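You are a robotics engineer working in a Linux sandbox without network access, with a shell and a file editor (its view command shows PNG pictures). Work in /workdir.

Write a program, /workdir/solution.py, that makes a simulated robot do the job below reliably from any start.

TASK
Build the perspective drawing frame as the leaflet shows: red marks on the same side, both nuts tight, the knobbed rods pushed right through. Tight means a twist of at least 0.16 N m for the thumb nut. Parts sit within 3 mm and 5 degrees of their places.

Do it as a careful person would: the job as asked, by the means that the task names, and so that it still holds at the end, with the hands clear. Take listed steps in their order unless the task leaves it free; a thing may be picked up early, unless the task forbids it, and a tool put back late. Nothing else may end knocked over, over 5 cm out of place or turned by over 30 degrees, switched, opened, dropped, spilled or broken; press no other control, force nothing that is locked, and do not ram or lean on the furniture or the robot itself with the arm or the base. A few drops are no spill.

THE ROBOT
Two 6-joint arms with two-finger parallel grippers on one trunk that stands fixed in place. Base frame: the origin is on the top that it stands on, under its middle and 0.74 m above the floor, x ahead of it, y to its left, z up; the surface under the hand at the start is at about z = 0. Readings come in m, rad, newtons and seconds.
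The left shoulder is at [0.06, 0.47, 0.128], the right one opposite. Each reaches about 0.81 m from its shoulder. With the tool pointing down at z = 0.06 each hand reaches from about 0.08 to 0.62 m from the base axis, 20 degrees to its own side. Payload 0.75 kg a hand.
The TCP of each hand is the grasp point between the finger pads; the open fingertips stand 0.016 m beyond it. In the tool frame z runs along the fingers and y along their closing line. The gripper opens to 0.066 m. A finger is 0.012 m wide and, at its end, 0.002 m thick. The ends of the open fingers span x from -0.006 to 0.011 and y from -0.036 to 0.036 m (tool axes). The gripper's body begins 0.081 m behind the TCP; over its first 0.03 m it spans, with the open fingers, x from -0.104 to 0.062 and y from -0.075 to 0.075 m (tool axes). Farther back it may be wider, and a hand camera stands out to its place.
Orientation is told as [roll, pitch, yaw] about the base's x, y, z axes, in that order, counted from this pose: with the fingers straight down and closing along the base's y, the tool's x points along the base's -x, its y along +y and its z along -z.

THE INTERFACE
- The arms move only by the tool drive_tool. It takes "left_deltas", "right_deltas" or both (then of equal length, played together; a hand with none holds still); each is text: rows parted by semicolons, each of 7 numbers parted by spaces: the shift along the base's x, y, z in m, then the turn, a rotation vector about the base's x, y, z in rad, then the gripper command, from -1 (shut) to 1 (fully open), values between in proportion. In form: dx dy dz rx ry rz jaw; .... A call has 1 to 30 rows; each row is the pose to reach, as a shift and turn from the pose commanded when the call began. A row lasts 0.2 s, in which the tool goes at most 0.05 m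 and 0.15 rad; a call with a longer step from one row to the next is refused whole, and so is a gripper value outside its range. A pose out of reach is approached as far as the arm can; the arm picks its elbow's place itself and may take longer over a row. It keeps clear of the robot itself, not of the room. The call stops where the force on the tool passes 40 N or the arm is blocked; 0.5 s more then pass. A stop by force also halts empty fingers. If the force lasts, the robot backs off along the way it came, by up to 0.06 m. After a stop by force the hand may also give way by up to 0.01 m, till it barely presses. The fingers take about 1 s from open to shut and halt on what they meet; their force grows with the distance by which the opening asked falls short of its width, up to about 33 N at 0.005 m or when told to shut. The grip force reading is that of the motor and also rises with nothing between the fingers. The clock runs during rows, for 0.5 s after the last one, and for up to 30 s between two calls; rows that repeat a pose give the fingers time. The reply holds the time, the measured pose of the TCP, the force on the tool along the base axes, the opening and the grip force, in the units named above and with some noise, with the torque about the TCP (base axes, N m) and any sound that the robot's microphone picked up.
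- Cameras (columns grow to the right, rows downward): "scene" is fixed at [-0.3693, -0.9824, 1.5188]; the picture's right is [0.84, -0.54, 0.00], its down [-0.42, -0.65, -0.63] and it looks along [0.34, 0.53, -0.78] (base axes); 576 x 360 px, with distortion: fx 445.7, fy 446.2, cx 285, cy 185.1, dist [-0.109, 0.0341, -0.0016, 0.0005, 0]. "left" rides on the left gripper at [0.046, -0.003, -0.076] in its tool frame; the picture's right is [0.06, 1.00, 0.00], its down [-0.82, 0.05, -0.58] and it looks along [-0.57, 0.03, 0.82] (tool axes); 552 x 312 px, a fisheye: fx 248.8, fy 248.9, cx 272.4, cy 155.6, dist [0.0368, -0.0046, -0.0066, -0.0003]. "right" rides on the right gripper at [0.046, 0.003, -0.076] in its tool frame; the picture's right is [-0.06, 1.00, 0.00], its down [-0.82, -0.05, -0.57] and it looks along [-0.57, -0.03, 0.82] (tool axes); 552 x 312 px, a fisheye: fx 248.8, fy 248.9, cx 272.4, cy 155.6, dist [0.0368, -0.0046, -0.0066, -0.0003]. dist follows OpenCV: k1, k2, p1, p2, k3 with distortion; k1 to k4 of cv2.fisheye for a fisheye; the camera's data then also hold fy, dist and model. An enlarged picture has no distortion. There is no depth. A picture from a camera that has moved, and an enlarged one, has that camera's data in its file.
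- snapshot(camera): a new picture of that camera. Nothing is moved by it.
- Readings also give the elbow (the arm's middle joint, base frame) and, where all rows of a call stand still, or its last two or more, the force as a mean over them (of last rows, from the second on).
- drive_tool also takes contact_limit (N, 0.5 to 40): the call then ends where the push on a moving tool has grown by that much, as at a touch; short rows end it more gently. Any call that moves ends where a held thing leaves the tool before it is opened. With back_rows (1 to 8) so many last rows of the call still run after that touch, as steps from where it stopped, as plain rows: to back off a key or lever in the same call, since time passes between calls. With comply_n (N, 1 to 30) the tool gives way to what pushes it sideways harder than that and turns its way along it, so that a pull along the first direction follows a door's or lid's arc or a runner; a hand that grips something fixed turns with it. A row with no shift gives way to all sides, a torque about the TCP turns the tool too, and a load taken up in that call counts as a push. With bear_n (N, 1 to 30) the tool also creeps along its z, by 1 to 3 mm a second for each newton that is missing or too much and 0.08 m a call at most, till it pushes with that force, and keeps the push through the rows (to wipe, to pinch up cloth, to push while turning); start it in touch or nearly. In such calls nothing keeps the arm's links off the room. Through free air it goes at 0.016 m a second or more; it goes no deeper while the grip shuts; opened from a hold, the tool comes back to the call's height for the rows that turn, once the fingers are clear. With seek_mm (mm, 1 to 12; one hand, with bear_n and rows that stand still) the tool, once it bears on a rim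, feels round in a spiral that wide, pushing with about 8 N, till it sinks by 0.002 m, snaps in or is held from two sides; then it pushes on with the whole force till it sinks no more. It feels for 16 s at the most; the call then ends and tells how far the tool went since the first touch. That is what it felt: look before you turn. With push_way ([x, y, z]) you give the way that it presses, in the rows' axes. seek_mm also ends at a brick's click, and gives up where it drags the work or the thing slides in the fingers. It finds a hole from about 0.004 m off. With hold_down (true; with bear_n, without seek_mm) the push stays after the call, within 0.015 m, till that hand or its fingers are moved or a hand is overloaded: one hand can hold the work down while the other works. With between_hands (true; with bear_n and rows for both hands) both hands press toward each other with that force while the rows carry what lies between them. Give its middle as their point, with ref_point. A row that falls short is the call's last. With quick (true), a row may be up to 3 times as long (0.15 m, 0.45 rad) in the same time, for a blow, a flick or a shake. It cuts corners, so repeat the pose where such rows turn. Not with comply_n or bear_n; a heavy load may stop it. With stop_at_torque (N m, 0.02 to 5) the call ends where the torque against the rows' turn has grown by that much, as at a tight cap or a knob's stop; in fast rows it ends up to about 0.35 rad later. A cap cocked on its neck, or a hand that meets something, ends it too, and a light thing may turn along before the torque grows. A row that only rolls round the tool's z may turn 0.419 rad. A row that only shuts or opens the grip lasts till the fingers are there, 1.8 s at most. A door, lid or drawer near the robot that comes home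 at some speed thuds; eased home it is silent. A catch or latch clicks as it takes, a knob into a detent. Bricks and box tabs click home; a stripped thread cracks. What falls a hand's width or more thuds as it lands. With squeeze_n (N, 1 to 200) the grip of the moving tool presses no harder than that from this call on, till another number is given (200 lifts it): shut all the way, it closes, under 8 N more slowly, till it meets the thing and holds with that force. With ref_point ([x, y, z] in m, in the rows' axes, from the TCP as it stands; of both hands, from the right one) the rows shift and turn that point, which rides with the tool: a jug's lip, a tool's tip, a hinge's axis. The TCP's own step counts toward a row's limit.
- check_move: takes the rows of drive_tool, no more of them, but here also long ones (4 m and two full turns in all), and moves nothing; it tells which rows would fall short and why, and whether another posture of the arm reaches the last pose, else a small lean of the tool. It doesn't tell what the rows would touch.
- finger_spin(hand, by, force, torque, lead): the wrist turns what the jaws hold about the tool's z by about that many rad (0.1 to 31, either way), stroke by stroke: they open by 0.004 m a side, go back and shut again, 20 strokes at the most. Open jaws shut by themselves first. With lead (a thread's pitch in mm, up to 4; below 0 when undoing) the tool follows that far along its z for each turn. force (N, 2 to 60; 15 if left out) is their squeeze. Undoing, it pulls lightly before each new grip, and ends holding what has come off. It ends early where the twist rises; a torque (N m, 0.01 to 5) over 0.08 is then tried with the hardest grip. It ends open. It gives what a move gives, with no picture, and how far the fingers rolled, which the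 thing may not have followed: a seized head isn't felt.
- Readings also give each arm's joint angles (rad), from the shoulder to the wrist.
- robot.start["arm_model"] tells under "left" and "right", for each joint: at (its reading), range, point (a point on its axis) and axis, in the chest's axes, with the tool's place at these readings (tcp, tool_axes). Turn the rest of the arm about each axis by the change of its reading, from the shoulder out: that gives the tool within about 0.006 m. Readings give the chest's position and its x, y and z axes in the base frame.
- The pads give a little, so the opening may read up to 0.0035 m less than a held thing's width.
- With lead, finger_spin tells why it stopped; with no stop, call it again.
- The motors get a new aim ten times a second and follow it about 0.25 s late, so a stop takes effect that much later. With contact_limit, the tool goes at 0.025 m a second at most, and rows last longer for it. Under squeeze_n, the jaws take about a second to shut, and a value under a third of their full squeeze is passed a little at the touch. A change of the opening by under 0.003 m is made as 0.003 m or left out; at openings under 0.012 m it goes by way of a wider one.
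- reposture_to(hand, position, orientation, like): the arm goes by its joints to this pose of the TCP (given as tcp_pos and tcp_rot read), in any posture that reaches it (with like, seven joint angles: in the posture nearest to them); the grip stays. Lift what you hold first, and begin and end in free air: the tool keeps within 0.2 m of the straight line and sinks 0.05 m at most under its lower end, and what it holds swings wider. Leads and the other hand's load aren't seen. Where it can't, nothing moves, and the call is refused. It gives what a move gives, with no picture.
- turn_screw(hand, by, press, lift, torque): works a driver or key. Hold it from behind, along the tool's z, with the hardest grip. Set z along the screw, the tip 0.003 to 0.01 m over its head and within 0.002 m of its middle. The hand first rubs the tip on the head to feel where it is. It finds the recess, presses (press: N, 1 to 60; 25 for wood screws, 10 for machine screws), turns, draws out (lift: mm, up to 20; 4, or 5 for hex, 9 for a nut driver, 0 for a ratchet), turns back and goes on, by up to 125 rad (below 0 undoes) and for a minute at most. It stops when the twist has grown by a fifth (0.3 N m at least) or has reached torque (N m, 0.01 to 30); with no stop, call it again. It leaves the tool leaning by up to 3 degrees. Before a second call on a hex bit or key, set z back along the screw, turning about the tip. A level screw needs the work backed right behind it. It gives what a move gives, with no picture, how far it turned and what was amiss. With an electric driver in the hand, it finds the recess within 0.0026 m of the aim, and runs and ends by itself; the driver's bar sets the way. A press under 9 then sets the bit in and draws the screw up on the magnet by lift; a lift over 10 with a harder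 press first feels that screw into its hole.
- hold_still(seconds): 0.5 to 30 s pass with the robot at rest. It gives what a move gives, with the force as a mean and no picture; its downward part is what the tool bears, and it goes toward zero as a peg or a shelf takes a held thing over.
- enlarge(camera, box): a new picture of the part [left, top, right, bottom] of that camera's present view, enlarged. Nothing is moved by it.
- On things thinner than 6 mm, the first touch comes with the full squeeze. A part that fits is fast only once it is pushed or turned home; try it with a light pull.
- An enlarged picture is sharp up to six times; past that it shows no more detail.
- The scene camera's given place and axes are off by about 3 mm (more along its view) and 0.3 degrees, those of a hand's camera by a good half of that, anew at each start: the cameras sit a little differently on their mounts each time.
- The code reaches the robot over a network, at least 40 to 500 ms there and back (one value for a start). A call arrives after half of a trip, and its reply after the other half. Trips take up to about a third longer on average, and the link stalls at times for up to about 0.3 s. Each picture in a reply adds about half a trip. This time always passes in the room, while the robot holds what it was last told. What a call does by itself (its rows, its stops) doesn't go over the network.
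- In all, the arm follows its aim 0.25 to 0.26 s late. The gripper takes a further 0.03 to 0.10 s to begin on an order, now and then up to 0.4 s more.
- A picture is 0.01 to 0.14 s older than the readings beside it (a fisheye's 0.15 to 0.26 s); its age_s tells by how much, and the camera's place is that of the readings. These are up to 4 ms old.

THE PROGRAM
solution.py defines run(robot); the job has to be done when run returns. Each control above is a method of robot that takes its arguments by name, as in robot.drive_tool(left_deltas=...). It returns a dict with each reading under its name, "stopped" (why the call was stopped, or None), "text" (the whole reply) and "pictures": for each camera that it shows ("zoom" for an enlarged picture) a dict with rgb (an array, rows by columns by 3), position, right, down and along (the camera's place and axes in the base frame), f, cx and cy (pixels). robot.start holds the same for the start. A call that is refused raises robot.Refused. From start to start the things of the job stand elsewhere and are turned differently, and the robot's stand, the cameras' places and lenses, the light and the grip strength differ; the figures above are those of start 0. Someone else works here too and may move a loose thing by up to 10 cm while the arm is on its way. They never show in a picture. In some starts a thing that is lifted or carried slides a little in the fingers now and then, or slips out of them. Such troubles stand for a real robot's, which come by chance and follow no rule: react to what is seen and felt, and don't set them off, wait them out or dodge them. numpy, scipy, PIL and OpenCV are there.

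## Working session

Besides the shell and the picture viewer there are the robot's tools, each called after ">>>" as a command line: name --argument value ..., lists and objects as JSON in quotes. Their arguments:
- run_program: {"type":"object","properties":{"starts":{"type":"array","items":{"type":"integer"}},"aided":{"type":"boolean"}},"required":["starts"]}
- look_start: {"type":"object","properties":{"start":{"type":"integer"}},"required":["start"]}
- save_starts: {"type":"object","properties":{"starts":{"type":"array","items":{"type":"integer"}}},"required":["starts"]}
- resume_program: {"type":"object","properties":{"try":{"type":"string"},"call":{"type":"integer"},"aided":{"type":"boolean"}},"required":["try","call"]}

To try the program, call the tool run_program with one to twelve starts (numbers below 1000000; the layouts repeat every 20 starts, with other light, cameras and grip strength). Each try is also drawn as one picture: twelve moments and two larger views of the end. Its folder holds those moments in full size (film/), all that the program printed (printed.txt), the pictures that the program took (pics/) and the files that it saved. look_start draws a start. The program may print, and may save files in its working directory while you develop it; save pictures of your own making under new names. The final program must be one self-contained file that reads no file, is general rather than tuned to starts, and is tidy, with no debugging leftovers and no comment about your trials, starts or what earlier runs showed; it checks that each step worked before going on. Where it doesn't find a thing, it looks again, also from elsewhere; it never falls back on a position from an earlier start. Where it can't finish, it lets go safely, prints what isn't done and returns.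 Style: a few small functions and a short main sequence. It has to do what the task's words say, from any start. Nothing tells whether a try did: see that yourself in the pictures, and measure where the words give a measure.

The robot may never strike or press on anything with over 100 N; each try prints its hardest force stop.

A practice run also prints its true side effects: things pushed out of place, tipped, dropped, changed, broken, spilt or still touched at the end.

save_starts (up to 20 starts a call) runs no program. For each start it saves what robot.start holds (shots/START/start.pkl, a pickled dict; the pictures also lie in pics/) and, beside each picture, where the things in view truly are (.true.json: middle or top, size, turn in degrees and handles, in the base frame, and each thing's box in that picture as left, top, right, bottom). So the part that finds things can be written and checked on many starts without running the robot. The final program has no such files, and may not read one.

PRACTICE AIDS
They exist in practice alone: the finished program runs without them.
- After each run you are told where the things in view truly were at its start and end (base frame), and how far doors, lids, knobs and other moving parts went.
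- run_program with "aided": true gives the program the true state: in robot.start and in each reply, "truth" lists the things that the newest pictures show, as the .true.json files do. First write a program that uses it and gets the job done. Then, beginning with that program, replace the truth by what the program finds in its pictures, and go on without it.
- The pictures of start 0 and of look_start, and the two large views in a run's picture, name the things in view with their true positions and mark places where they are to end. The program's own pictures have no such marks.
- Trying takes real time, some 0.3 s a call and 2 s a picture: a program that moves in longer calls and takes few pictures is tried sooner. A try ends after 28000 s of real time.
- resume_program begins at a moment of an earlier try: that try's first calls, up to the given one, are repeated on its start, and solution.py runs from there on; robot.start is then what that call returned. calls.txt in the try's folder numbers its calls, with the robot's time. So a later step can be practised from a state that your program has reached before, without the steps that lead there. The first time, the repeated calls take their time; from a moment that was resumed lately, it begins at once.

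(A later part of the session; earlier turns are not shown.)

```bash
cd /workdir && cat src/e_vision.py src/f_arm.py
```

```text
# ---------------------------------------------------------------- pictures

TABLE = ((-0.05, -0.62), (0.78, 0.62))


def camera_pose(picture):
    u, _, vt = np.linalg.svd(np.column_stack([picture[k] for k in ("right", "down", "along")]))
    return pose(u @ vt, picture["position"])


class View:
    """An enlarged picture (free of distortion), and the state of the hand whose camera took it."""

    def __init__(self, picture, camera):
        self.camera, self.joints, self.jaws = camera, camera.parent.q, camera.parent.shape
        self.f, self.mid = picture["f"], np.array([picture["cx"], picture["cy"]])
        self.rgb = np.asarray(picture["rgb"], np.float32)
        self.size = np.array(self.rgb.shape[1::-1])
        self.tone = tones(cv2.GaussianBlur(self.rgb, (0, 0), 0.8))
        self.maps = {}

    def recall(self):
        """Set the model of the hand as it stood when the picture was taken."""
        self.camera.parent.read(self.joints)
        self.camera.parent.shape = self.jaws

    @property
    def eye(self):
        return self.camera.world[:3, 3]

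    def project(self, points):
        q = apply(inv(self.camera.world), points)
        return q[..., :2] / np.maximum(q[..., 2:], 1e-4) * self.f + self.mid

    def inside(self, pixels, margin=2):
        return ((pixels > margin) & (pixels < self.size - 1 - margin)).all(-1)

    def edge_maps(self, blur):
        """For eight slants, at half size: how near an edge of that slant is, within blur pixels."""
        if not self.maps:
            tone = cv2.GaussianBlur(self.tone, (0, 0), 0.8)
            gx, gy = (cv2.Sobel(tone, cv2.CV_32F, 1 - k, k, scale=0.25) for k in (0, 1))
            xx, xy, yy = (gx * gx).sum(-1), (gx * gy).sum(-1), (gy * gy).sum(-1)
            size, slant = np.hypot(xx - yy, 2 * xy) ** 0.5, np.arctan2(2 * xy, xx - yy)
            size = np.maximum(size - cv2.blur(size, (9, 9)) - 0.012, 0)
            self.maps[0] = [(size / (size + 0.03) * np.clip(3 * np.cos(slant - k * math.pi / 4) - 1.8, 0, 1))
                            .astype(np.float32) for k in range(8)]
        if blur not in self.maps:
            disc = cv2.getStructuringElement(cv2.MORPH_ELLIPSE, (blur // 2 * 2 + 1,) * 2)
            self.maps[blur] = np.array([cv2.GaussianBlur(cv2.dilate(m, disc), (0, 0), 0.4 * blur)[::2, ::2]
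                                        for m in self.maps[0]])
        return self.maps[blur]


def tones(rgb):
    """Brightness and two colour axes, on a scale where shade matters little."""
    r, g, b = np.moveaxis(np.log(rgb + 14), -1, 0)
    return np.stack([(r + g + b) / 3, 2.0 * (r - g), 1.2 * (g - b)], -1).astype(np.float32)


def sample(image, pixels):
    shape = pixels.shape[:-1]
    maps = pixels.reshape(shape[0], -1, 2).astype(np.float32)
    return cv2.remap(image, maps, None, cv2.INTER_LINEAR, borderMode=cv2.BORDER_REPLICATE).reshape(*shape, -1)


def along_lines(lines, count):
    """Points spread along lines, each with its tangent and dark side; and the line of each."""
    index = np.repeat(np.arange(len(lines)), count)
    part = (np.arange(len(index)) - np.repeat(np.cumsum(count) - count, count) + 0.5) / count[index]
    a, b = lines[index, :3], lines[index, 3:6]
    return np.column_stack([a + (b - a) * part[:, None], unit(b - a), lines[index, 12:]]), index


def edge_points(view, body, others, spacing=5.0):
    """Points on the body's visible edges: place, tangent and dark side in its own axes, and weight."""
    T = body.world
    eye = apply(inv(T), view.eye)
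    lines = body.shape.edges(eye)
    span = np.linalg.norm(view.project(apply(T, lines[:, :3])) - view.project(apply(T, lines[:, 3:6])), axis=1)
    count = np.clip(np.round(span / spacing), 1, 60).astype(int)
    table, index = along_lines(lines, count)
    table = np.column_stack([table, np.minimum(span / count / spacing, 1)[index]])
    table = table[view.inside(view.project(apply(T, table[:, :3])))]
    table = table[~body.shape.hides(eye, table[:, :3], -0.15 * MM)]
    for other in others:
        if other is not body and len(table):
            back = inv(other.world)
            near = table[:, :3] + unit(eye - table[:, :3]) * 2 * MM
            table = table[~other.shape.hides(apply(back, view.eye), apply(back @ T, near), 0.3 * MM)]
    return table


def image_edges(view, body, table):
    """World points, pixels, picture normals and signs toward the dark side of edge points."""
    T = body.world
    points = apply(T, table[:, :3])
    pixels = view.project(points)
    along = unit(view.project(apply(T, table[:, :3] + 1e-4 * table[:, 3:6])) - pixels)
    normal = along[:, ::-1] * (1, -1)
    dark = np.sign(((view.project(apply(T, table[:, :3] + 1e-4 * table[:, 6:9])) - pixels) * normal).sum(1))
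    return points, pixels, normal, dark * table[:, 6:9].any(1)


def edge_strength(view, pixels, normal, dark, reach):
    """How much the picture changes across each edge point, for shifts along its normal."""
    steps = np.arange(-reach - 2, reach + 3)
    line = pixels[:, None] + normal[:, None] * steps[None, :, None]
    along = (normal[:, ::-1] * (-1, 1))[:, None]
    tone = sum(sample(view.tone, line + along * k) for k in (-1.5, 0, 1.5)) / 3
    change = tone[:, 2:] - tone[:, :-2]
    light = np.exp(tone[..., 0])
    light = (light[:, 2:] - light[:, :-2]) / cv2.blur(light, (7, 1))[:, 1:-1]
    strength = np.sqrt(light ** 2 + (change[..., 1:] ** 2).sum(-1))
    return np.where(light * dark[:, None] > 0, 0, strength)


def nearest_edges(strength, spread):
    """Offset and weight of the likeliest edge on each line of strengths."""
    left, mid, right = strength[:, :-2], strength[:, 1:-1], strength[:, 2:]
    reach = mid.shape[1] // 2
    exact = np.arange(-reach, reach + 1) + np.clip(0.5 * (right - left) / np.maximum(2 * mid - left - right, 1e-6), -0.5, 0.5)
    worth = np.where((mid >= left) & (mid > right) & (mid > 0.04), mid / (mid + 0.1), 0)
    best = np.argmax(worth * np.exp(-0.5 * (exact / spread) ** 2), 1)
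    rows = np.arange(len(mid))
    return exact[rows, best], worth[rows, best]


def pixel_rates(view, body, points, free):
    """How the pixels of the body's points move as each free body shifts and turns in its own axes."""
    C = view.camera.world
    q = apply(inv(C), points)
    pull = (C[:3, :2].T[None] - (q[:, :2] / q[:, 2:])[:, :, None] * C[:3, 2]) * (view.f / q[:, 2])[:, None, None]
    blocks = []
    for other in free:
        T = other.world
        sign = (other in body.chain()) - (other in view.camera.chain())
        blocks += [sign * pull @ T[:3, :3], sign * np.cross((points - T[:3, 3])[:, None], pull) @ T[:3, :3]]
    return np.concatenate(blocks, -1)


def slants(normal):
    return np.round(np.arctan2(normal[..., 1], normal[..., 0]) / math.pi * 8).astype(int) % 8


def best_apart(draws, scores, scale, count):
    """The best of the draws, no two of them within one step of the scale."""
    order, best = draws[np.argsort(-scores)[:20 * count]], []
    while len(order) and len(best) < count:
        best.append(order[0])
        order = order[np.linalg.norm((order - order[0]) / scale, axis=1) > 1]
    return np.array(best)


# ---------------------------------------------------------------- searching a picture for a shape

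def top_edges(shape, rest, count=48):
    """Points, tangents and weights, evenly along the edges that a resting shape shows from above."""
    eye = apply(inv(rest), Z * 5)
    lines = shape.edges(eye)
    length = np.linalg.norm(lines[:, 3:6] - lines[:, :3], axis=1) * np.where(lines[:, 12:].any(1), 2, 1)
    table, _ = along_lines(lines, np.round(length / length.sum() * 600).astype(int))
    table = table[~shape.hides(eye, table[:, :3], -0.15 * MM)]
    table = table[np.linspace(0, len(table) - 1, count).astype(int)]
    return apply(rest, table[:, :3]), table[:, 3:6] @ rest[:3, :3].T


def open_maps(view, blur, others):
    """Edge maps that are neutral where known things cover the picture, and beyond its rim."""
    maps = view.edge_maps(blur).copy()
    cover = np.ones(maps.shape[1:], np.uint8)
    cover[1:-1, 1:-1] = 0
    for other in others:
        for corners in other.shape.corners:
            points = apply(other.world, corners)
            if apply(inv(view.camera.world), points)[:, 2].min() > 0.004:
                cv2.fillConvexPoly(cover, cv2.convexHull(np.round(view.project(points) / 2).astype(np.int32)), 1)
    maps[:, cover > 0] = 0.12
    return maps, cover


def edge_scores(view, maps, points, tangents, spots):
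    """The mean of the edge maps along the edge points, for each spot (x, y, yaw)."""
    back, scores = inv(view.camera.world), []
    for part in np.array_split(spots, len(spots) // 2000 + 1):
        c, s, none = np.cos(part[:, 2]), np.sin(part[:, 2]), np.zeros(len(part))
        R = (back[:3, :3] @ np.array([[c, -s, none], [s, c, none], [none, none, none + 1]]).transpose(2, 0, 1)).astype(np.float32)
        q = R @ points.T.astype(np.float32) + apply(back, part * (1, 1, 0))[:, :, None].astype(np.float32)
        t, xy = R @ tangents.T.astype(np.float32), q[:, :2] / np.maximum(q[:, 2:], 0.01)
        along = t[:, :2] - xy * t[:, 2:]
        u, v = (np.clip((xy[:, k] * view.f + view.mid[k]) / 2, 0, maps.shape[2 - k] - 1).astype(np.int32) for k in (0, 1))
        slant = np.round(np.arctan2(-along[:, 0], along[:, 1]) * (8 / math.pi)).astype(np.int32) & 7
        scores.append(maps[slant, v, u].mean(1))
    return np.concatenate(scores)


def sightings(view, shape, rest, others, turns, count=3):
    """The likeliest poses, with scores, at which the shape rests in the picture."""
    points, tangents = top_edges(shape, rest)
    radius = np.linalg.norm(points[:, :2], axis=1).max()
    pixel = (view.eye[2] - points[:, 2].mean()) / view.f
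    blurs = (20, 14, 8) if radius > 60 * pixel else (8, 5, 3)
    scale, rng = np.array([1, 1, 1 / radius]) * pixel, np.random.default_rng(0)
    step = 0.8 * blurs[0] * scale
    grid = np.mgrid[TABLE[0][0]:TABLE[1][0]:step[0], TABLE[0][1]:TABLE[1][1]:step[1]].reshape(2, -1).T
    grid = grid[view.inside(view.project(np.c_[grid, np.full(len(grid), points[:, 2].mean())]), -0.3 * radius / pixel)]
    spots = np.array([np.c_[grid, np.full(len(grid), yaw)] for yaw in np.arange(0, turns, step[2])]).reshape(-1, 3)
    if not len(spots):
        return []
    for blur in blurs + blurs[-1:]:
        maps, _ = open_maps(view, blur, others)
        best = best_apart(spots, edge_scores(view, maps, points, tangents, spots), 1.2 * blur * scale, 60)
        spots = np.repeat(best, 30, 0)
        spots += rng.normal(size=spots.shape) * 0.35 * blur * scale * (np.arange(len(spots)) % 30 > 0)[:, None]
    best = best_apart(best, edge_scores(view, maps, points, tangents, best), np.array([0.4 * radius, 0.4 * radius, 0.8]), count)
    return [(score, flat(*spot) @ rest) for score, spot in zip(edge_scores(view, maps, points, tangents, best), best)]


# ---------------------------------------------------------------- fitting a shape to a picture

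def spread(shift_mm, turn_deg):
    """A pose covariance from the spreads along and about a body's own axes."""
    return np.diag(np.maximum(np.r_[np.broadcast_to(shift_mm, 3) * MM, np.broadcast_to(turn_deg, 3) * DEG], 1e-5) ** 2)


class Fit:
    """Moves the free bodies, within their joint covariance, till the body's edges meet the picture's."""

    def __init__(self, view, body, free, cov, others):
        self.view, self.body, self.free, self.others = view, body, free, others
        self.first = [b.T for b in free]
        self.cov, self.prior = cov, np.linalg.inv(cov)
        self.seen, self.share = 0.0, 0.0

    def place(self, poses):
        for body, T in zip(self.free, poses):
            body.T = T

    def nudge(self, change):
        self.place([b.T @ twist(d) for b, d in zip(self.free, change.reshape(-1, 6))])

    def gone(self):
        return np.concatenate([gap(np.eye(4), inv(T) @ b.T) for T, b in zip(self.first, self.free)])

    def refine(self, reaches):
        for step, reach in enumerate(reaches):
            if step % 2 == 0:
                table = edge_points(self.view, self.body, self.others)
            if not len(table):
                self.seen, self.share = 0.0, 0.0
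                break
            points, pixels, normal, dark = image_edges(self.view, self.body, table)
            offset, worth = nearest_edges(edge_strength(self.view, pixels, normal, dark, reach), 0.6 * reach)
            weight = table[:, 9] * np.where(dark != 0, 2.0, 1.0)
            self.seen = weight.sum()
            self.share = weight[(worth > 0) & (np.abs(offset) < 1.3)].sum() / max(self.seen, 12)
            J = (pixel_rates(self.view, self.body, points, self.free) * normal[:, :, None]).sum(1)
            gone, change = self.gone(), np.zeros(len(self.prior))
            for scale in (0.6 * reach, 0.35 * reach, 0.25 * reach):
                w = worth * weight / (1 + ((offset - J @ change) / max(scale, 0.6)) ** 2) ** 2 / max(0.5 * reach, 1.5) ** 2
                self.cov = np.linalg.inv(J.T @ (J * w[:, None]) + self.prior)
                change = self.cov @ (J.T @ (w * offset) - self.prior @ gone)
            self.nudge(change)
        return self

    def guesses(self, count):
        """Changes of the free poses, drawn from their covariance, under which many edges meet edges."""
        table = edge_points(self.view, self.body, self.others, 9.0)
        if len(table) < 4:
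            return []
        points, pixels, normal, dark = image_edges(self.view, self.body, table)
        slant, weight = slants(normal), table[:, 9] * np.where(dark != 0, 3.0, 1.0)
        root = np.linalg.cholesky(np.linalg.inv(self.prior))
        effect = pixel_rates(self.view, self.body, points, self.free).reshape(-1, len(root)) @ root
        _, gain, ways = np.linalg.svd(effect / math.sqrt(len(table)), full_matrices=False)
        if gain[0] < 2.0:
            return []
        gain, ways, rng = gain[:6] + 1e-9, ways[:6], np.random.default_rng(0)
        draws = rng.normal(size=(3000, 6)) * 1.3 * np.clip(gain / 4, 0, 1)
        for blur in [b for b in (14, 8, 5) if b < gain[0]] + [3, 2]:
            maps = self.view.edge_maps(blur)
            at = pixels + (draws @ ways @ effect.T).reshape(len(draws), -1, 2)
            at = np.clip(at / 2, 0, np.array(maps.shape[:0:-1]) - 1).astype(int)
            scores = maps[slant, at[..., 1], at[..., 0]] @ weight / weight.sum() - 0.004 * (draws ** 2).sum(1)
            best = best_apart(draws, scores, max(0.8 * blur, 3) / gain, 30)
            draws = np.repeat(best, 50, 0)
            jitter = rng.normal(size=draws.shape) * np.minimum(0.45 * blur / gain, 0.6) * np.clip(gain / 2, 0, 1)
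            draws = draws + jitter * (np.arange(len(draws)) % 50 > 0)[:, None]
        return list(best[:count] @ ways @ root.T)

    def search(self, count=3):
        """Refine from the present poses and from a few good guesses, and keep the best."""
        results = []
        for change in [np.zeros(len(self.prior))] + self.guesses(count):
            self.place(self.first)
            self.nudge(change)
            gone = self.refine((7, 5, 3, 2)).gone()
            results.append((self.share - 0.002 * gone @ self.prior @ gone, [b.T for b in self.free]))
        self.place(max(results, key=lambda r: r[0])[1])
        return self.refine((3, 2, 2))


class Belief:
    """The joint covariance of all that pictures can correct: the bodies' poses and the arms' errors."""

    def __init__(self):
        self.cov, self.slots = np.zeros((0, 0)), {}

    def reset(self, body, cov):
        if body not in self.slots:
            self.slots[body] = slice(len(self.cov), len(self.cov) + len(cov))
            self.cov = block_diag(self.cov, cov)
        slot = self.slots[body]
        self.cov[slot], self.cov[:, slot] = 0, 0
        self.cov[slot, slot] = cov

    def loosen(self, body, cov):
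        self.cov[self.slots[body], self.slots[body]] += cov

    def rates(self, free):
        rates = np.zeros((6 * len(free), len(self.cov)))
        for k, body in enumerate(free):
            rates[6 * k:6 * k + 6, self.slots[body]] = body.rates()
        return rates

    def fit(self, view, body, others, least):
        """Fit the body to the picture, and take the result in if at least this share of its edges is found."""
        free = [b for b in dict.fromkeys(view.camera.chain() + body.chain()) if b in self.slots]
        rates = self.rates(free)
        prior = rates @ self.cov @ rates.T + block_diag(*[b.jitter for b in free])
        fit = Fit(view, body, free, prior, others).search()
        gone, fit.result = fit.gone(), inv(view.camera.world) @ body.world
        fit.place(fit.first)
        if fit.share >= least:
            gain = self.cov @ rates.T @ fit.prior
            self.cov = self.cov - gain @ (prior - fit.cov) @ gain.T
            self.cov = (self.cov + self.cov.T) / 2
            for thing, slot in self.slots.items():
                thing.correct(gain[slot] @ gone)
        return fit


# ---------------------------------------------------------------- one arm

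OPEN = 0.066
DEAD_BAND = np.array([4.0, 11.0, 5.0, 2.0, 1.5, 4.0]) * 1e-3
STIFFNESS = np.array([82.0, 205.0, 236.0, 54.0, 68.0, 23.0])


class Trouble(Exception):
    """A step did not work out."""


class Hand(Body):
    """The true pose of a hand, from its joint readings and from what these are off by."""

    jitter = spread(0.15, 0.03)

    def __init__(self, side):
        super().__init__(side + " hand")
        self.side, self.error, self.q = side, np.zeros(10), np.zeros(6)

    def error_basis(self, q):
        """Joint errors for each unknown: six offsets, and sag in step with the hand's weight."""
        T, points, axes = arm_frames(self.side, q)
        load = (np.cross(apply(T, -0.1 * Z) - points, -Z) * axes).sum(1) / (1, 0.4, 0.3, 0.1, 0.1, 1)
        return np.hstack([np.eye(6), np.diag(load)[:, 1:5]])

    def read(self, q):
        self.q, self.true_q = q, q + self.error_basis(q) @ self.error
        self.T = arm_frames(self.side, self.true_q)[0]

    def reading_for(self, true_q):
        return true_q - self.error_basis(true_q) @ self.error

    def rates(self):
        R = self.T[:3, :3]
        return block_diag(R.T, R.T) @ jacobian(self.side, self.true_q) @ self.error_basis(self.q)

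    def correct(self, change):
        self.error = self.error + change
        self.read(self.q)


class Arm:
    """Drives one arm, allowing for the friction and softness of its joints."""

    def __init__(self, robot, side, belief):
        self.robot, self.side, self.belief = robot, side, belief
        self.hand, self.aim = Hand(side), read_pose(robot.start, side)
        self.mount = inv(self.aim) @ camera_pose(robot.start["pictures"][side])
        self.camera = Body("camera", T=self.mount, parent=self.hand)
        belief.reset(self.hand, np.diag(np.array([1.5, 1.5, 1.5, 2, 2, 2, 0.8, 0.8, 0.8, 0.8]) * DEG) ** 2)
        belief.reset(self.camera, spread(2, 0.2))
        self.sag, self.sag_doubt, self.band = np.zeros(6), np.full(6, 10.0), DEAD_BAND
        self.jaw, self.held = OPEN, None
        self.hand.read(read_joints(robot.start, side))
        self.update(robot.start)

    def update(self, reply):
        self.reply, self.opening = reply, reply[self.side + "_opening"]
        self.force = np.array(reply[self.side + "_force"], float)
        q = read_joints(reply, self.side)
        travel = norm(q - self.hand.q)
        self.belief.loosen(self.hand, np.diag([1] * 6 + [0] * 4) * (0.12 * DEG) ** 2 * (travel + 0.01))
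        self.sag_doubt = self.sag_doubt + 0.05 + 4 * travel
        self.hand.read(q)
        self.hand.shape = hand_shape(round(self.opening / MM * 2) / 2)

    def joints_for(self, T):
        q = joint_angles(self.side, T)
        if not within_limits(q, 0.02):
            raise Trouble(f"a pose is out of the {self.side} arm's reach")
        return q

    def send(self, poses, **options):
        """Play commanded poses, in as many calls as they need. Returns why it stopped, if it did."""
        rows, last = [], self.aim
        for T in poses:
            d = gap(last, T)
            count = int(max(norm(d[:3]) / 0.045, norm(d[3:]) / 0.14)) + 1
            rows += [moved(last, d * (k + 1) / count) for k in range(count)]
            last = T
        for first in range(0, len(rows), 30):
            batch = rows[first:first + 30]
            text = "; ".join(" ".join(f"{v:.5f}" for v in (*gap(self.aim, T), self.jaw / OPEN * 2 - 1)) for T in batch)
            self.update(self.robot.drive_tool(**{self.side + "_deltas": text}, **options))
            self.aim = batch[-1]
            if self.reply["stopped"]:
                self.resume()
                return self.reply["stopped"]
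        return None

    def resume(self):
        """Take up the commanded pose anew, after the robot has chosen it by itself."""
        self.aim, self.sag_doubt = arm_frames(self.side, self.hand.q - self.sag)[0], self.sag_doubt + 10

    def follow(self, joints, push=None, **options):
        """Go through true joint angles, leading each joint by its dead band and by its share of a push."""
        start = self.hand.q
        lead = np.clip(joint_angles(self.side, self.aim) + self.sag - start, -self.band, self.band)
        last, way, poses = start.copy(), np.zeros(6), []
        loads = np.broadcast_to(0.0 if push is None else push, (len(joints), 6))
        for q, wrench in zip(map(self.hand.reading_for, joints), loads):
            turning = np.abs(q - last) > 1e-3
            way[turning], last[turning] = np.sign(q - last)[turning], q[turning]
            load = jacobian(self.side, q).T @ wrench / STIFFNESS
            poses.append(arm_frames(self.side, q + np.where(way, way * self.band, 0.5 * lead) + load - self.sag)[0])
        stopped = self.send(poses + poses[-1:], **options)
        if push is None and not stopped:
            turned = (np.abs(self.hand.q - start) > 3e-3) * np.abs(way)
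            miss, gain = np.clip(self.hand.q - q, -0.025, 0.025), turned * self.sag_doubt / (self.sag_doubt + 1)
            self.sag, self.sag_doubt = self.sag + gain * miss, self.sag_doubt * (1 - gain)
            self.band = np.clip(self.band - 0.12 * turned * (1 - gain) * miss * way, 0.4 * DEAD_BAND, 2.5 * DEAD_BAND)
        return stopped

    def line(self, T, step):
        d = gap(self.hand.T, T)
        count = int(max(norm(d[:3]) / step, norm(d[3:]) / (4 * step))) + 1
        shares = [(k + 1) / count for k in range(count - 1)] + [1 - 0.3 / count, 1.0]
        return [self.joints_for(moved(self.hand.T, d * s)) for s in shares]

    def move(self, T, step=0.02, **options):
        return self.follow(self.line(T, step), **options)

    def glide(self, T, step=0.008, **options):
        """A slow straight move that has to go through."""
        stopped = self.move(T, step, **options)
        if stopped:
            raise Trouble(f"the {self.side} arm was stopped: {stopped}")

    def settle(self, T, tip=(0, 0, 0), tries=4):
        """Move to a pose, and again till the tip (in the hand's axes) is close to its place."""
        for _ in range(tries):
            self.glide(T)
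            if norm(apply(T, tip) - apply(self.hand.T, tip)) < 0.9 * MM:
                break

    def relax(self):
        """Stop pressing on whatever the hand touches."""
        self.follow([self.hand.true_q], np.zeros(6))

    def grip(self, width, **options):
        self.jaw = float(np.clip(width, 0, OPEN))
        self.send([self.aim], **options)

    def picture(self, point, half_angle):
        """An enlarged picture from the hand's camera toward a point."""
        ray = unit(apply(inv(self.camera.world), point))
        lens = self.robot.start["pictures"][self.side]
        height, width = lens["rgb"].shape[:2]
        u, v = unit(ray[:2]) * angle(ray, Z) * lens["f"] + (lens["cx"], lens["cy"])
        half = half_angle * lens["f"]
        u, v = np.clip(u, half, width - half), np.clip(v, 4, height - 4)
        tall = min(half, v, height - v)
        box = [int(round(k)) for k in (u - half, v - tall, u + half, v + tall)]
        picture = self.robot.enlarge(camera=self.side, box=box)["pictures"]["zoom"]
        q = joint_angles(self.side, camera_pose(picture) @ inv(self.mount))
        if norm(q - self.hand.q) < 0.05:
            self.hand.read(q)
        return View(picture, self.camera)
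```

```bash
cd /workdir && cat src/g_room.py src/h_world.py src/i_carry.py
```

```text
# ---------------------------------------------------------------- keeping clear

ROOMY = 0.022
SWEEP = np.array([0.5, 0.5, 0.45, 0.25, 0.3, 0.15])
WANDER = np.array([0.25, 0.3, 0.35, 0.2, 0.3, 0.4])


def merged(bodies, frame=np.eye(4)):
    shape = Shape()
    for body in bodies:
        shape.add(body.shape, frame @ body.world)
    return shape


def sweep(a, b):
    """About how far the hand goes between two sets of joint angles."""
    return norm((b - a) * SWEEP)


def path_length(path):
    return sum(map(sweep, path, path[1:]))


class Room:
    """What an arm has to keep clear of."""

    def __init__(self, side, bodies):
        self.side, self.shape = side, merged(bodies)

    def clearance(self, tool, q):
        T, joints, _ = arm_frames(self.side, q)
        forearm = self.shape.distance(np.linspace(joints[2], joints[3], 8), ROOMY + 0.04) - 0.04
        return self.shape.apart(tool, T, min(forearm, (tool.skin @ T[2, :3]).min() + T[2, 3]))

    def waypoints(self, start, goal, rng):
        """Joint angles worth passing: above and behind both ends, then ever farther from the straight way."""
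        for height, end in itertools.product((0.03, 0.06, 0.1, 0.15), (start, goal)):
            T = arm_frames(self.side, end)[0]
            yield from joint_angles(self.side, np.array([shift(Z * height) @ T, T @ shift(-Z * height)]))
        for count in range(1000):
            yield start + (goal - start) * rng.uniform(-0.1, 1.1) + rng.normal(size=6) * WANDER * rng.uniform(0.2, 1 + count / 400)

    def route(self, tool, start, goal, ramp):
        """Joint angles to pass on the way. The hand keeps farther off things, by ramp, the farther it is from both ends."""
        ends = [(q, self.clearance(tool, q) - 0.002) for q in (start, goal)]

        def free(q):
            return self.clearance(tool, q) >= min([ROOMY - 0.002] + [c + ramp * max(sweep(q, end) - 0.02, 0) for end, c in ends])

        def open_leg(a, b):
            return all(free(q) for q in rng.permutation(np.linspace(a, b, int(sweep(a, b) / 0.008) + 3)[1:-1]))

        def link(paths, q):
            nearest = sorted((path + [q] for path in paths), key=path_length)
            return next((path for path in nearest[:3] + nearest[3::len(nearest) // 4 + 1] if open_leg(*path[-2:])), None)

        rng, trees, found = np.random.default_rng(0), ([[start]], [[goal]]), []
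        if open_leg(start, goal):
            return [start, goal]
        for q in self.waypoints(start, goal, rng):
            if within_limits(q, 0.08) and free(q):
                links = [link(paths, q) for paths in trees]
                for paths, path in zip(trees, links):
                    paths += [path] if path else []
                found += [links[0] + links[1][-2::-1]] if all(links) else []
            if len(found) >= 6:
                break
        return min(found, key=lambda path: path_length(path) + 0.05 * len(path), default=None)


# ---------------------------------------------------------------- finding things and getting about

SURVEY = ((0.12, 0.25, 70, 0), (0.20, 0.10, 30, 0), (0.38, 0.20, 10, 10), (0.42, 0.40, 0, 5), (0.22, 0.45, 0, -5))
SECOND_SURVEY = ((0.15, 0.33, 110, 0), (0.27, 0.14, 70, 10), (0.40, 0.28, -30, 12), (0.36, 0.50, 50, 0), (0.30, 0.33, -40, 0))
PARK = (0.20, 0.42, 0, 0)
ON_TOP = spread((6, 6, 0), (0, 0, 4))
SLACK = {"upright": spread((0.5, 0.5, 0.3), (0.3, 0.3, 1)), "rod": spread((0.5, 0.5, 0.3), (2.5, 2.5, 0)),
         "peep sight": spread((0.7, 0.7, 0.3), (2, 2, 2)), "knobbed rod": spread((0.4, 0.7, 3), (0.3, 0.1, 0))}


def overhead(side, x, y, yaw, tilt):
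    """A hand pose above all things on the table, mirrored for the right arm."""
    return pose(rot(Z * SIDE[side] * yaw * DEG) @ rot(-Y * tilt * DEG) @ DOWN, (x, -SIDE[side] * y, 0.29))


def in_axes(T, cov):
    """A pose covariance given about some frame, in the axes of a body that stands at T in that frame."""
    R = T[:3, :3].T
    carry = np.block([[R, R @ np.cross(np.eye(3), T[:3, 3]).T], [np.zeros((3, 3)), R]])
    return carry @ cov @ carry.T


class Thing(Body):
    """A thing on the table."""

    def __init__(self, name, T=None, parent=None):
        self.kind = KINDS[name]
        super().__init__(name, self.kind.shape, T, parent)
        self.built = False

    @property
    def middle(self):
        return apply(self.world, self.shape.skin.mean(0))


class World:
    """The arms, and what is known of the things before them."""

    def __init__(self, robot):
        self.robot, self.belief, self.things = robot, Belief(), []
        self.arms = [Arm(robot, side, self.belief) for side in SIDE]
        self.trunk = Body("robot", robot_shape())

    def named(self, name):
        return [thing for thing in self.things if thing.name == name]

    def other(self, arm):
        return self.arms[arm is self.arms[0]]

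    def obstacles(self, without=None):
        return [self.trunk] + [thing for thing in self.things if without not in thing.chain()]

    def travel(self, arm, T):
        """Take the hand to a pose along a free way."""
        tool = merged([arm.hand] + [arm.held] * bool(arm.held), inv(arm.hand.T))
        tool.add(hand_shape(round(arm.jaw / MM)), np.eye(4))
        room, ends = Room(arm.side, self.obstacles(arm.held) + [self.other(arm).hand]), (arm.hand.true_q, arm.joints_for(T))
        path = room.route(tool, *ends, 0.15) or room.route(tool, *ends, 0.02)
        if not path:
            raise Trouble(f"the {arm.side} arm finds no free way")
        rows = []
        for a, b in zip(path, path[1:]):
            count = int(max(sweep(a, b) / 0.03, np.abs(b - a).max() / 0.13)) + 1
            rows += [a + (b - a) * share for share in np.r_[np.arange(1, count), count - 0.3, count] / count]
        stopped = arm.follow(rows)
        if stopped:
            raise Trouble(f"the {arm.side} arm was stopped on its way: {stopped}")

    def park(self, arm):
        T = overhead(arm.side, *PARK)
        if norm(gap(arm.hand.T, T)[:3]) > 0.03:
            self.travel(arm, T)

    def fit(self, view, body, least=0.6):
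        view.recall()
        return self.belief.fit(view, body, self.things + [view.camera.parent], least)

    def look(self, arm, point, half_angle, bodies):
        """Correct the bodies' poses from a new picture; tells for each whether it was found."""
        view = arm.picture(point, half_angle)
        return [self.fit(view, body).share >= 0.6 for body in bodies]

    def confirm(self, arm, thing, point, half_angle):
        """Correct the poses of a thing and of what it stands in; it has to be found."""
        chain = thing.chain()[::-1]
        self.belief.loosen(chain[0], in_axes(pose(chain[0].T[:3, :3]), spread((1, 1, 0), (0, 0, 0.4))))
        if not self.look(arm, point, half_angle, chain)[-1]:
            raise Trouble(f"the {thing.name} is not where it was")

    def now(self):
        """Set the models of the hands back to the present, after work on older pictures."""
        for arm in self.arms:
            arm.update(arm.reply)

    def survey(self, stations):
        views = []
        for arm in self.arms:
            self.park(self.other(arm))
            for station in stations:
                self.travel(arm, overhead(arm.side, *station))
                views.append(arm.picture(apply(arm.hand.T, 0.3 * Z), 0.6))
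                self.fit(views[-1], arm.hand, 0.7)
                if station is stations[1]:
                    views.append(arm.picture((0.55, 0, 0.1), 0.7))
        return views

    def search(self, thing, views, rests):
        """Place the thing where the pictures show it best, if they show it."""
        model = Body(thing.name, Shape().add(thing.shape, np.eye(4)))
        for name, T in STOCK.get(thing.name, []) * (thing not in self.things):
            model.shape.add(KINDS[name].shape, T)
        known, seen = [t for t in self.things if thing not in t.chain()], []
        for view, rest in itertools.product(views, rests):
            view.recall()
            turns = 2 * math.pi / (len(thing.kind.twins) if rest[2, 2] > 0.9 else 1)
            seen += [(score, view, T) for score, T in sightings(view, model.shape, rest, known + [view.camera.parent], turns)]
        fits = []
        for _, view, model.T in sorted(seen, key=lambda s: -s[0])[:8]:
            view.recall()
            doubt = in_axes(pose(model.T[:3, :3]), ON_TOP)
            fit = Fit(view, model, [model], doubt + spread(1, 0.5), known + [view.camera.parent]).search()
            fits.append((fit.seen * (fit.share - 0.62), view, model.T))
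        self.now()
        if not fits or max(f[0] for f in fits) < 3:
            return False
        _, best, T = max(fits, key=lambda f: f[0])
        rest = max(rests, key=lambda rest: rest[2, :3] @ T[2, :3] - abs(rest[2, 3] - T[2, 3]))
        thing.T, thing.parent = flat(*T[:2, 3], yaw_of(T @ inv(rest))) @ rest, None
        self.belief.reset(thing, in_axes(pose(thing.T[:3, :3]), ON_TOP))
        self.things += [thing] * (thing not in self.things)
        for view in sorted(views, key=lambda view: view is not best):
            self.fit(view, thing, 0.7)
        self.now()
        return True

    def find_all(self):
        """Look over the table till every thing of the job is found."""
        missing, views = ["board", "stand", "rest", "rail", "leaflet", "nut", "nut", "post"], []
        for arm in self.arms:
            arm.move(shift(Z * max(0.29 - arm.hand.T[2, 3], 0)) @ arm.hand.T)
        for stations in (SURVEY, SECOND_SURVEY):
            views += self.survey(stations)
            for name in list(missing):
                thing = Thing(name)
                if self.search(thing, views, thing.kind.rests):
                    missing.remove(name)
                    for part in [Thing(kind, T, thing) for kind, T in STOCK.get(name, [])]:
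                        self.belief.reset(part, SLACK[part.name])
                        self.things.append(part)
            if not missing:
                return
        raise Trouble("not found: " + ", ".join(missing))


# ---------------------------------------------------------------- choosing how to carry a part

BACK, LIFT, HOVER = 0.055, 0.04, 0.03
GAPE = 0.018
FINGERTIP = np.array([(-1.1, 0, 16.1), (8.9, 0, 16.1)]) * MM
Carry = collections.namedtuple("Carry", "cost arm hold goal")


def strain(side, T):
    """A cost for hand poses that grows as joints near their limits."""
    margin = leeway(joint_angles(side, T))
    return np.where(margin.min(-1) > 0.07, (np.maximum(1 - margin / 0.45, 0) ** 2).sum(-1), np.inf)


def station_poses(T, out):
    """Where the hand passes as it comes to grip at T, or lets go there, and as it carries the part along out."""
    drawn = [T + np.pad(out[..., None] * share, [(0, 0)] * (out.ndim - 1) + [(0, 1), (3, 0)]) for share in (0.5, 1)]
    return [T, T @ shift(-Z * BACK / 2), T @ shift(-Z * BACK)] + drawn


def open_hand(hold):
    return hand_shape(round(min(hold.width + GAPE, OPEN) / MM))


def station_cost(room, hold, T, out):
    """A cost that grows as the hand comes closer to things; endless where it would touch them."""
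    least = ROOMY
    for P in station_poses(T, out):
        least = min(least, room.clearance(open_hand(hold), joint_angles(room.side, P)))
        if least < 0.002:
            return np.inf
    return 4 * max(1 - least / 0.012, 0) ** 2


def off_the_top(hold, part, T):
    """The hold, raised where need be to keep the fingertips off the top on which the part rests."""
    floor = 0 if part.parent else apply(T, part.shape.skin)[:, 2].min()
    lack = floor + 0.0025 - apply(T @ hold.pose, FINGERTIP)[:, 2].min()
    return Hold(inv(T) @ shift(Z * lack) @ T @ hold.pose, hold.width, hold.cost + lack / 0.008) if 0 < lack < 0.009 else hold


def plan_carry(world, part, start, goals, depth=0, arms=None, ways=None, planned=()):
    """The best arm, hold and goal for taking the part from start (None: it is held) to one of the goal poses."""
    ways, goals = ways or part.kind.holds, np.array(goals)
    ways = ways if start is None else [off_the_top(hold, part, start) for hold in ways]
    grips, outs = np.array([hold.pose for hold in ways]), goals[:, :3, 2] * (depth + HOVER) if depth else np.tile(Z * LIFT, (len(goals), 1))
    best = Carry(np.inf, None, None, None)
    for arm in arms or world.arms:
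        room = Room(arm.side, [*world.obstacles(part), *planned])
        costs = np.array([hold.cost for hold in ways]) + sum(strain(arm.side, P) for P in station_poses(goals[:, None] @ grips, outs[:, None])) / 2
        if start is not None:
            costs = costs + sum(strain(arm.side, P) for P in station_poses(start @ grips, Z * LIFT)) / 3

        @functools.cache
        def taking(k):
            fits = part.shape.apart(open_hand(ways[k]), ways[k].pose, ROOMY) > 0.003
            return 0 if start is None else station_cost(room, ways[k], start @ grips[k], Z * LIFT) if fits else np.inf

        for g, k in zip(*np.unravel_index(np.argsort(costs, None), costs.shape)):
            if costs[g, k] >= best.cost - 0.1:
                break
            if costs[g, k] + taking(k) < best.cost:
                cost = costs[g, k] + taking(k) + station_cost(room, ways[k], goals[g] @ grips[k], outs[g])
                best = Carry(cost, arm, ways[k], g) if cost < best.cost else best
    return best


def free_spots(world, part, near, keep_off=()):
    """Poses, nearest first, at which the part can be put down as it rests now: on the table or the board's slab."""
    board = world.named("board")[0]
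    others = merged([world.trunk, *keep_off] + [t for t in world.things if part not in t.chain() and t is not board])
    rest = max(part.kind.rests, key=lambda rest: rest[2, :3] @ part.world[2, :3])
    rest = shift(-apply(rest, part.shape.skin.mean(0)) * (1, 1, 0)) @ rest
    grid = np.mgrid[0.07:0.5:0.02, -0.5:0.5:0.025].reshape(2, -1).T
    for x, y in sorted(grid, key=lambda p: norm(p - near[:2])):
        spots = []
        for yaw in np.arange(0, 2 * math.pi, math.pi / 4)[:1 if part.name == "nut" else 8]:
            T = flat(x, y, yaw) @ rest
            skin = apply(inv(board.world) @ T, part.shape.skin) / MM
            on_slab = (np.abs(skin[:, :2] - (0, -30)) < (112, 62)).all() and np.linalg.norm(skin[:, :2] - (0, -75), axis=1).min() > 12
            T = shift(Z * 25 * MM * on_slab) @ T
            if others.apart(part.shape, T, 0.03) >= 0.03 and (on_slab or board.shape.apart(part.shape, inv(board.world) @ T, 0.03) >= 0.03):
                spots.append(T)
        if spots:
            yield spots


def plan_relay(world, part, goals, depth, ways):
    """A spot from which the part can be taken on to its goal, and how to carry it there."""
    best, found = (np.inf, None, None), 0
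    for spots in itertools.islice(free_spots(world, part, np.array([0.2, 0.0])), 60):
        for spot in spots:
            onward = plan_carry(world, part, spot, goals, depth, ways=ways)
            if onward.cost < best[0]:
                twins = [spot @ twin for twin in part.kind.twins if (spot @ twin)[2, 2] * spot[2, 2] > 0.9] or [spot]
                there = plan_carry(world, part, part.world, twins)
                found += there.cost < np.inf
                if there.cost + onward.cost < best[0]:
                    best = (there.cost + onward.cost, there, twins)
        if found >= 6:
            break
    return best
```

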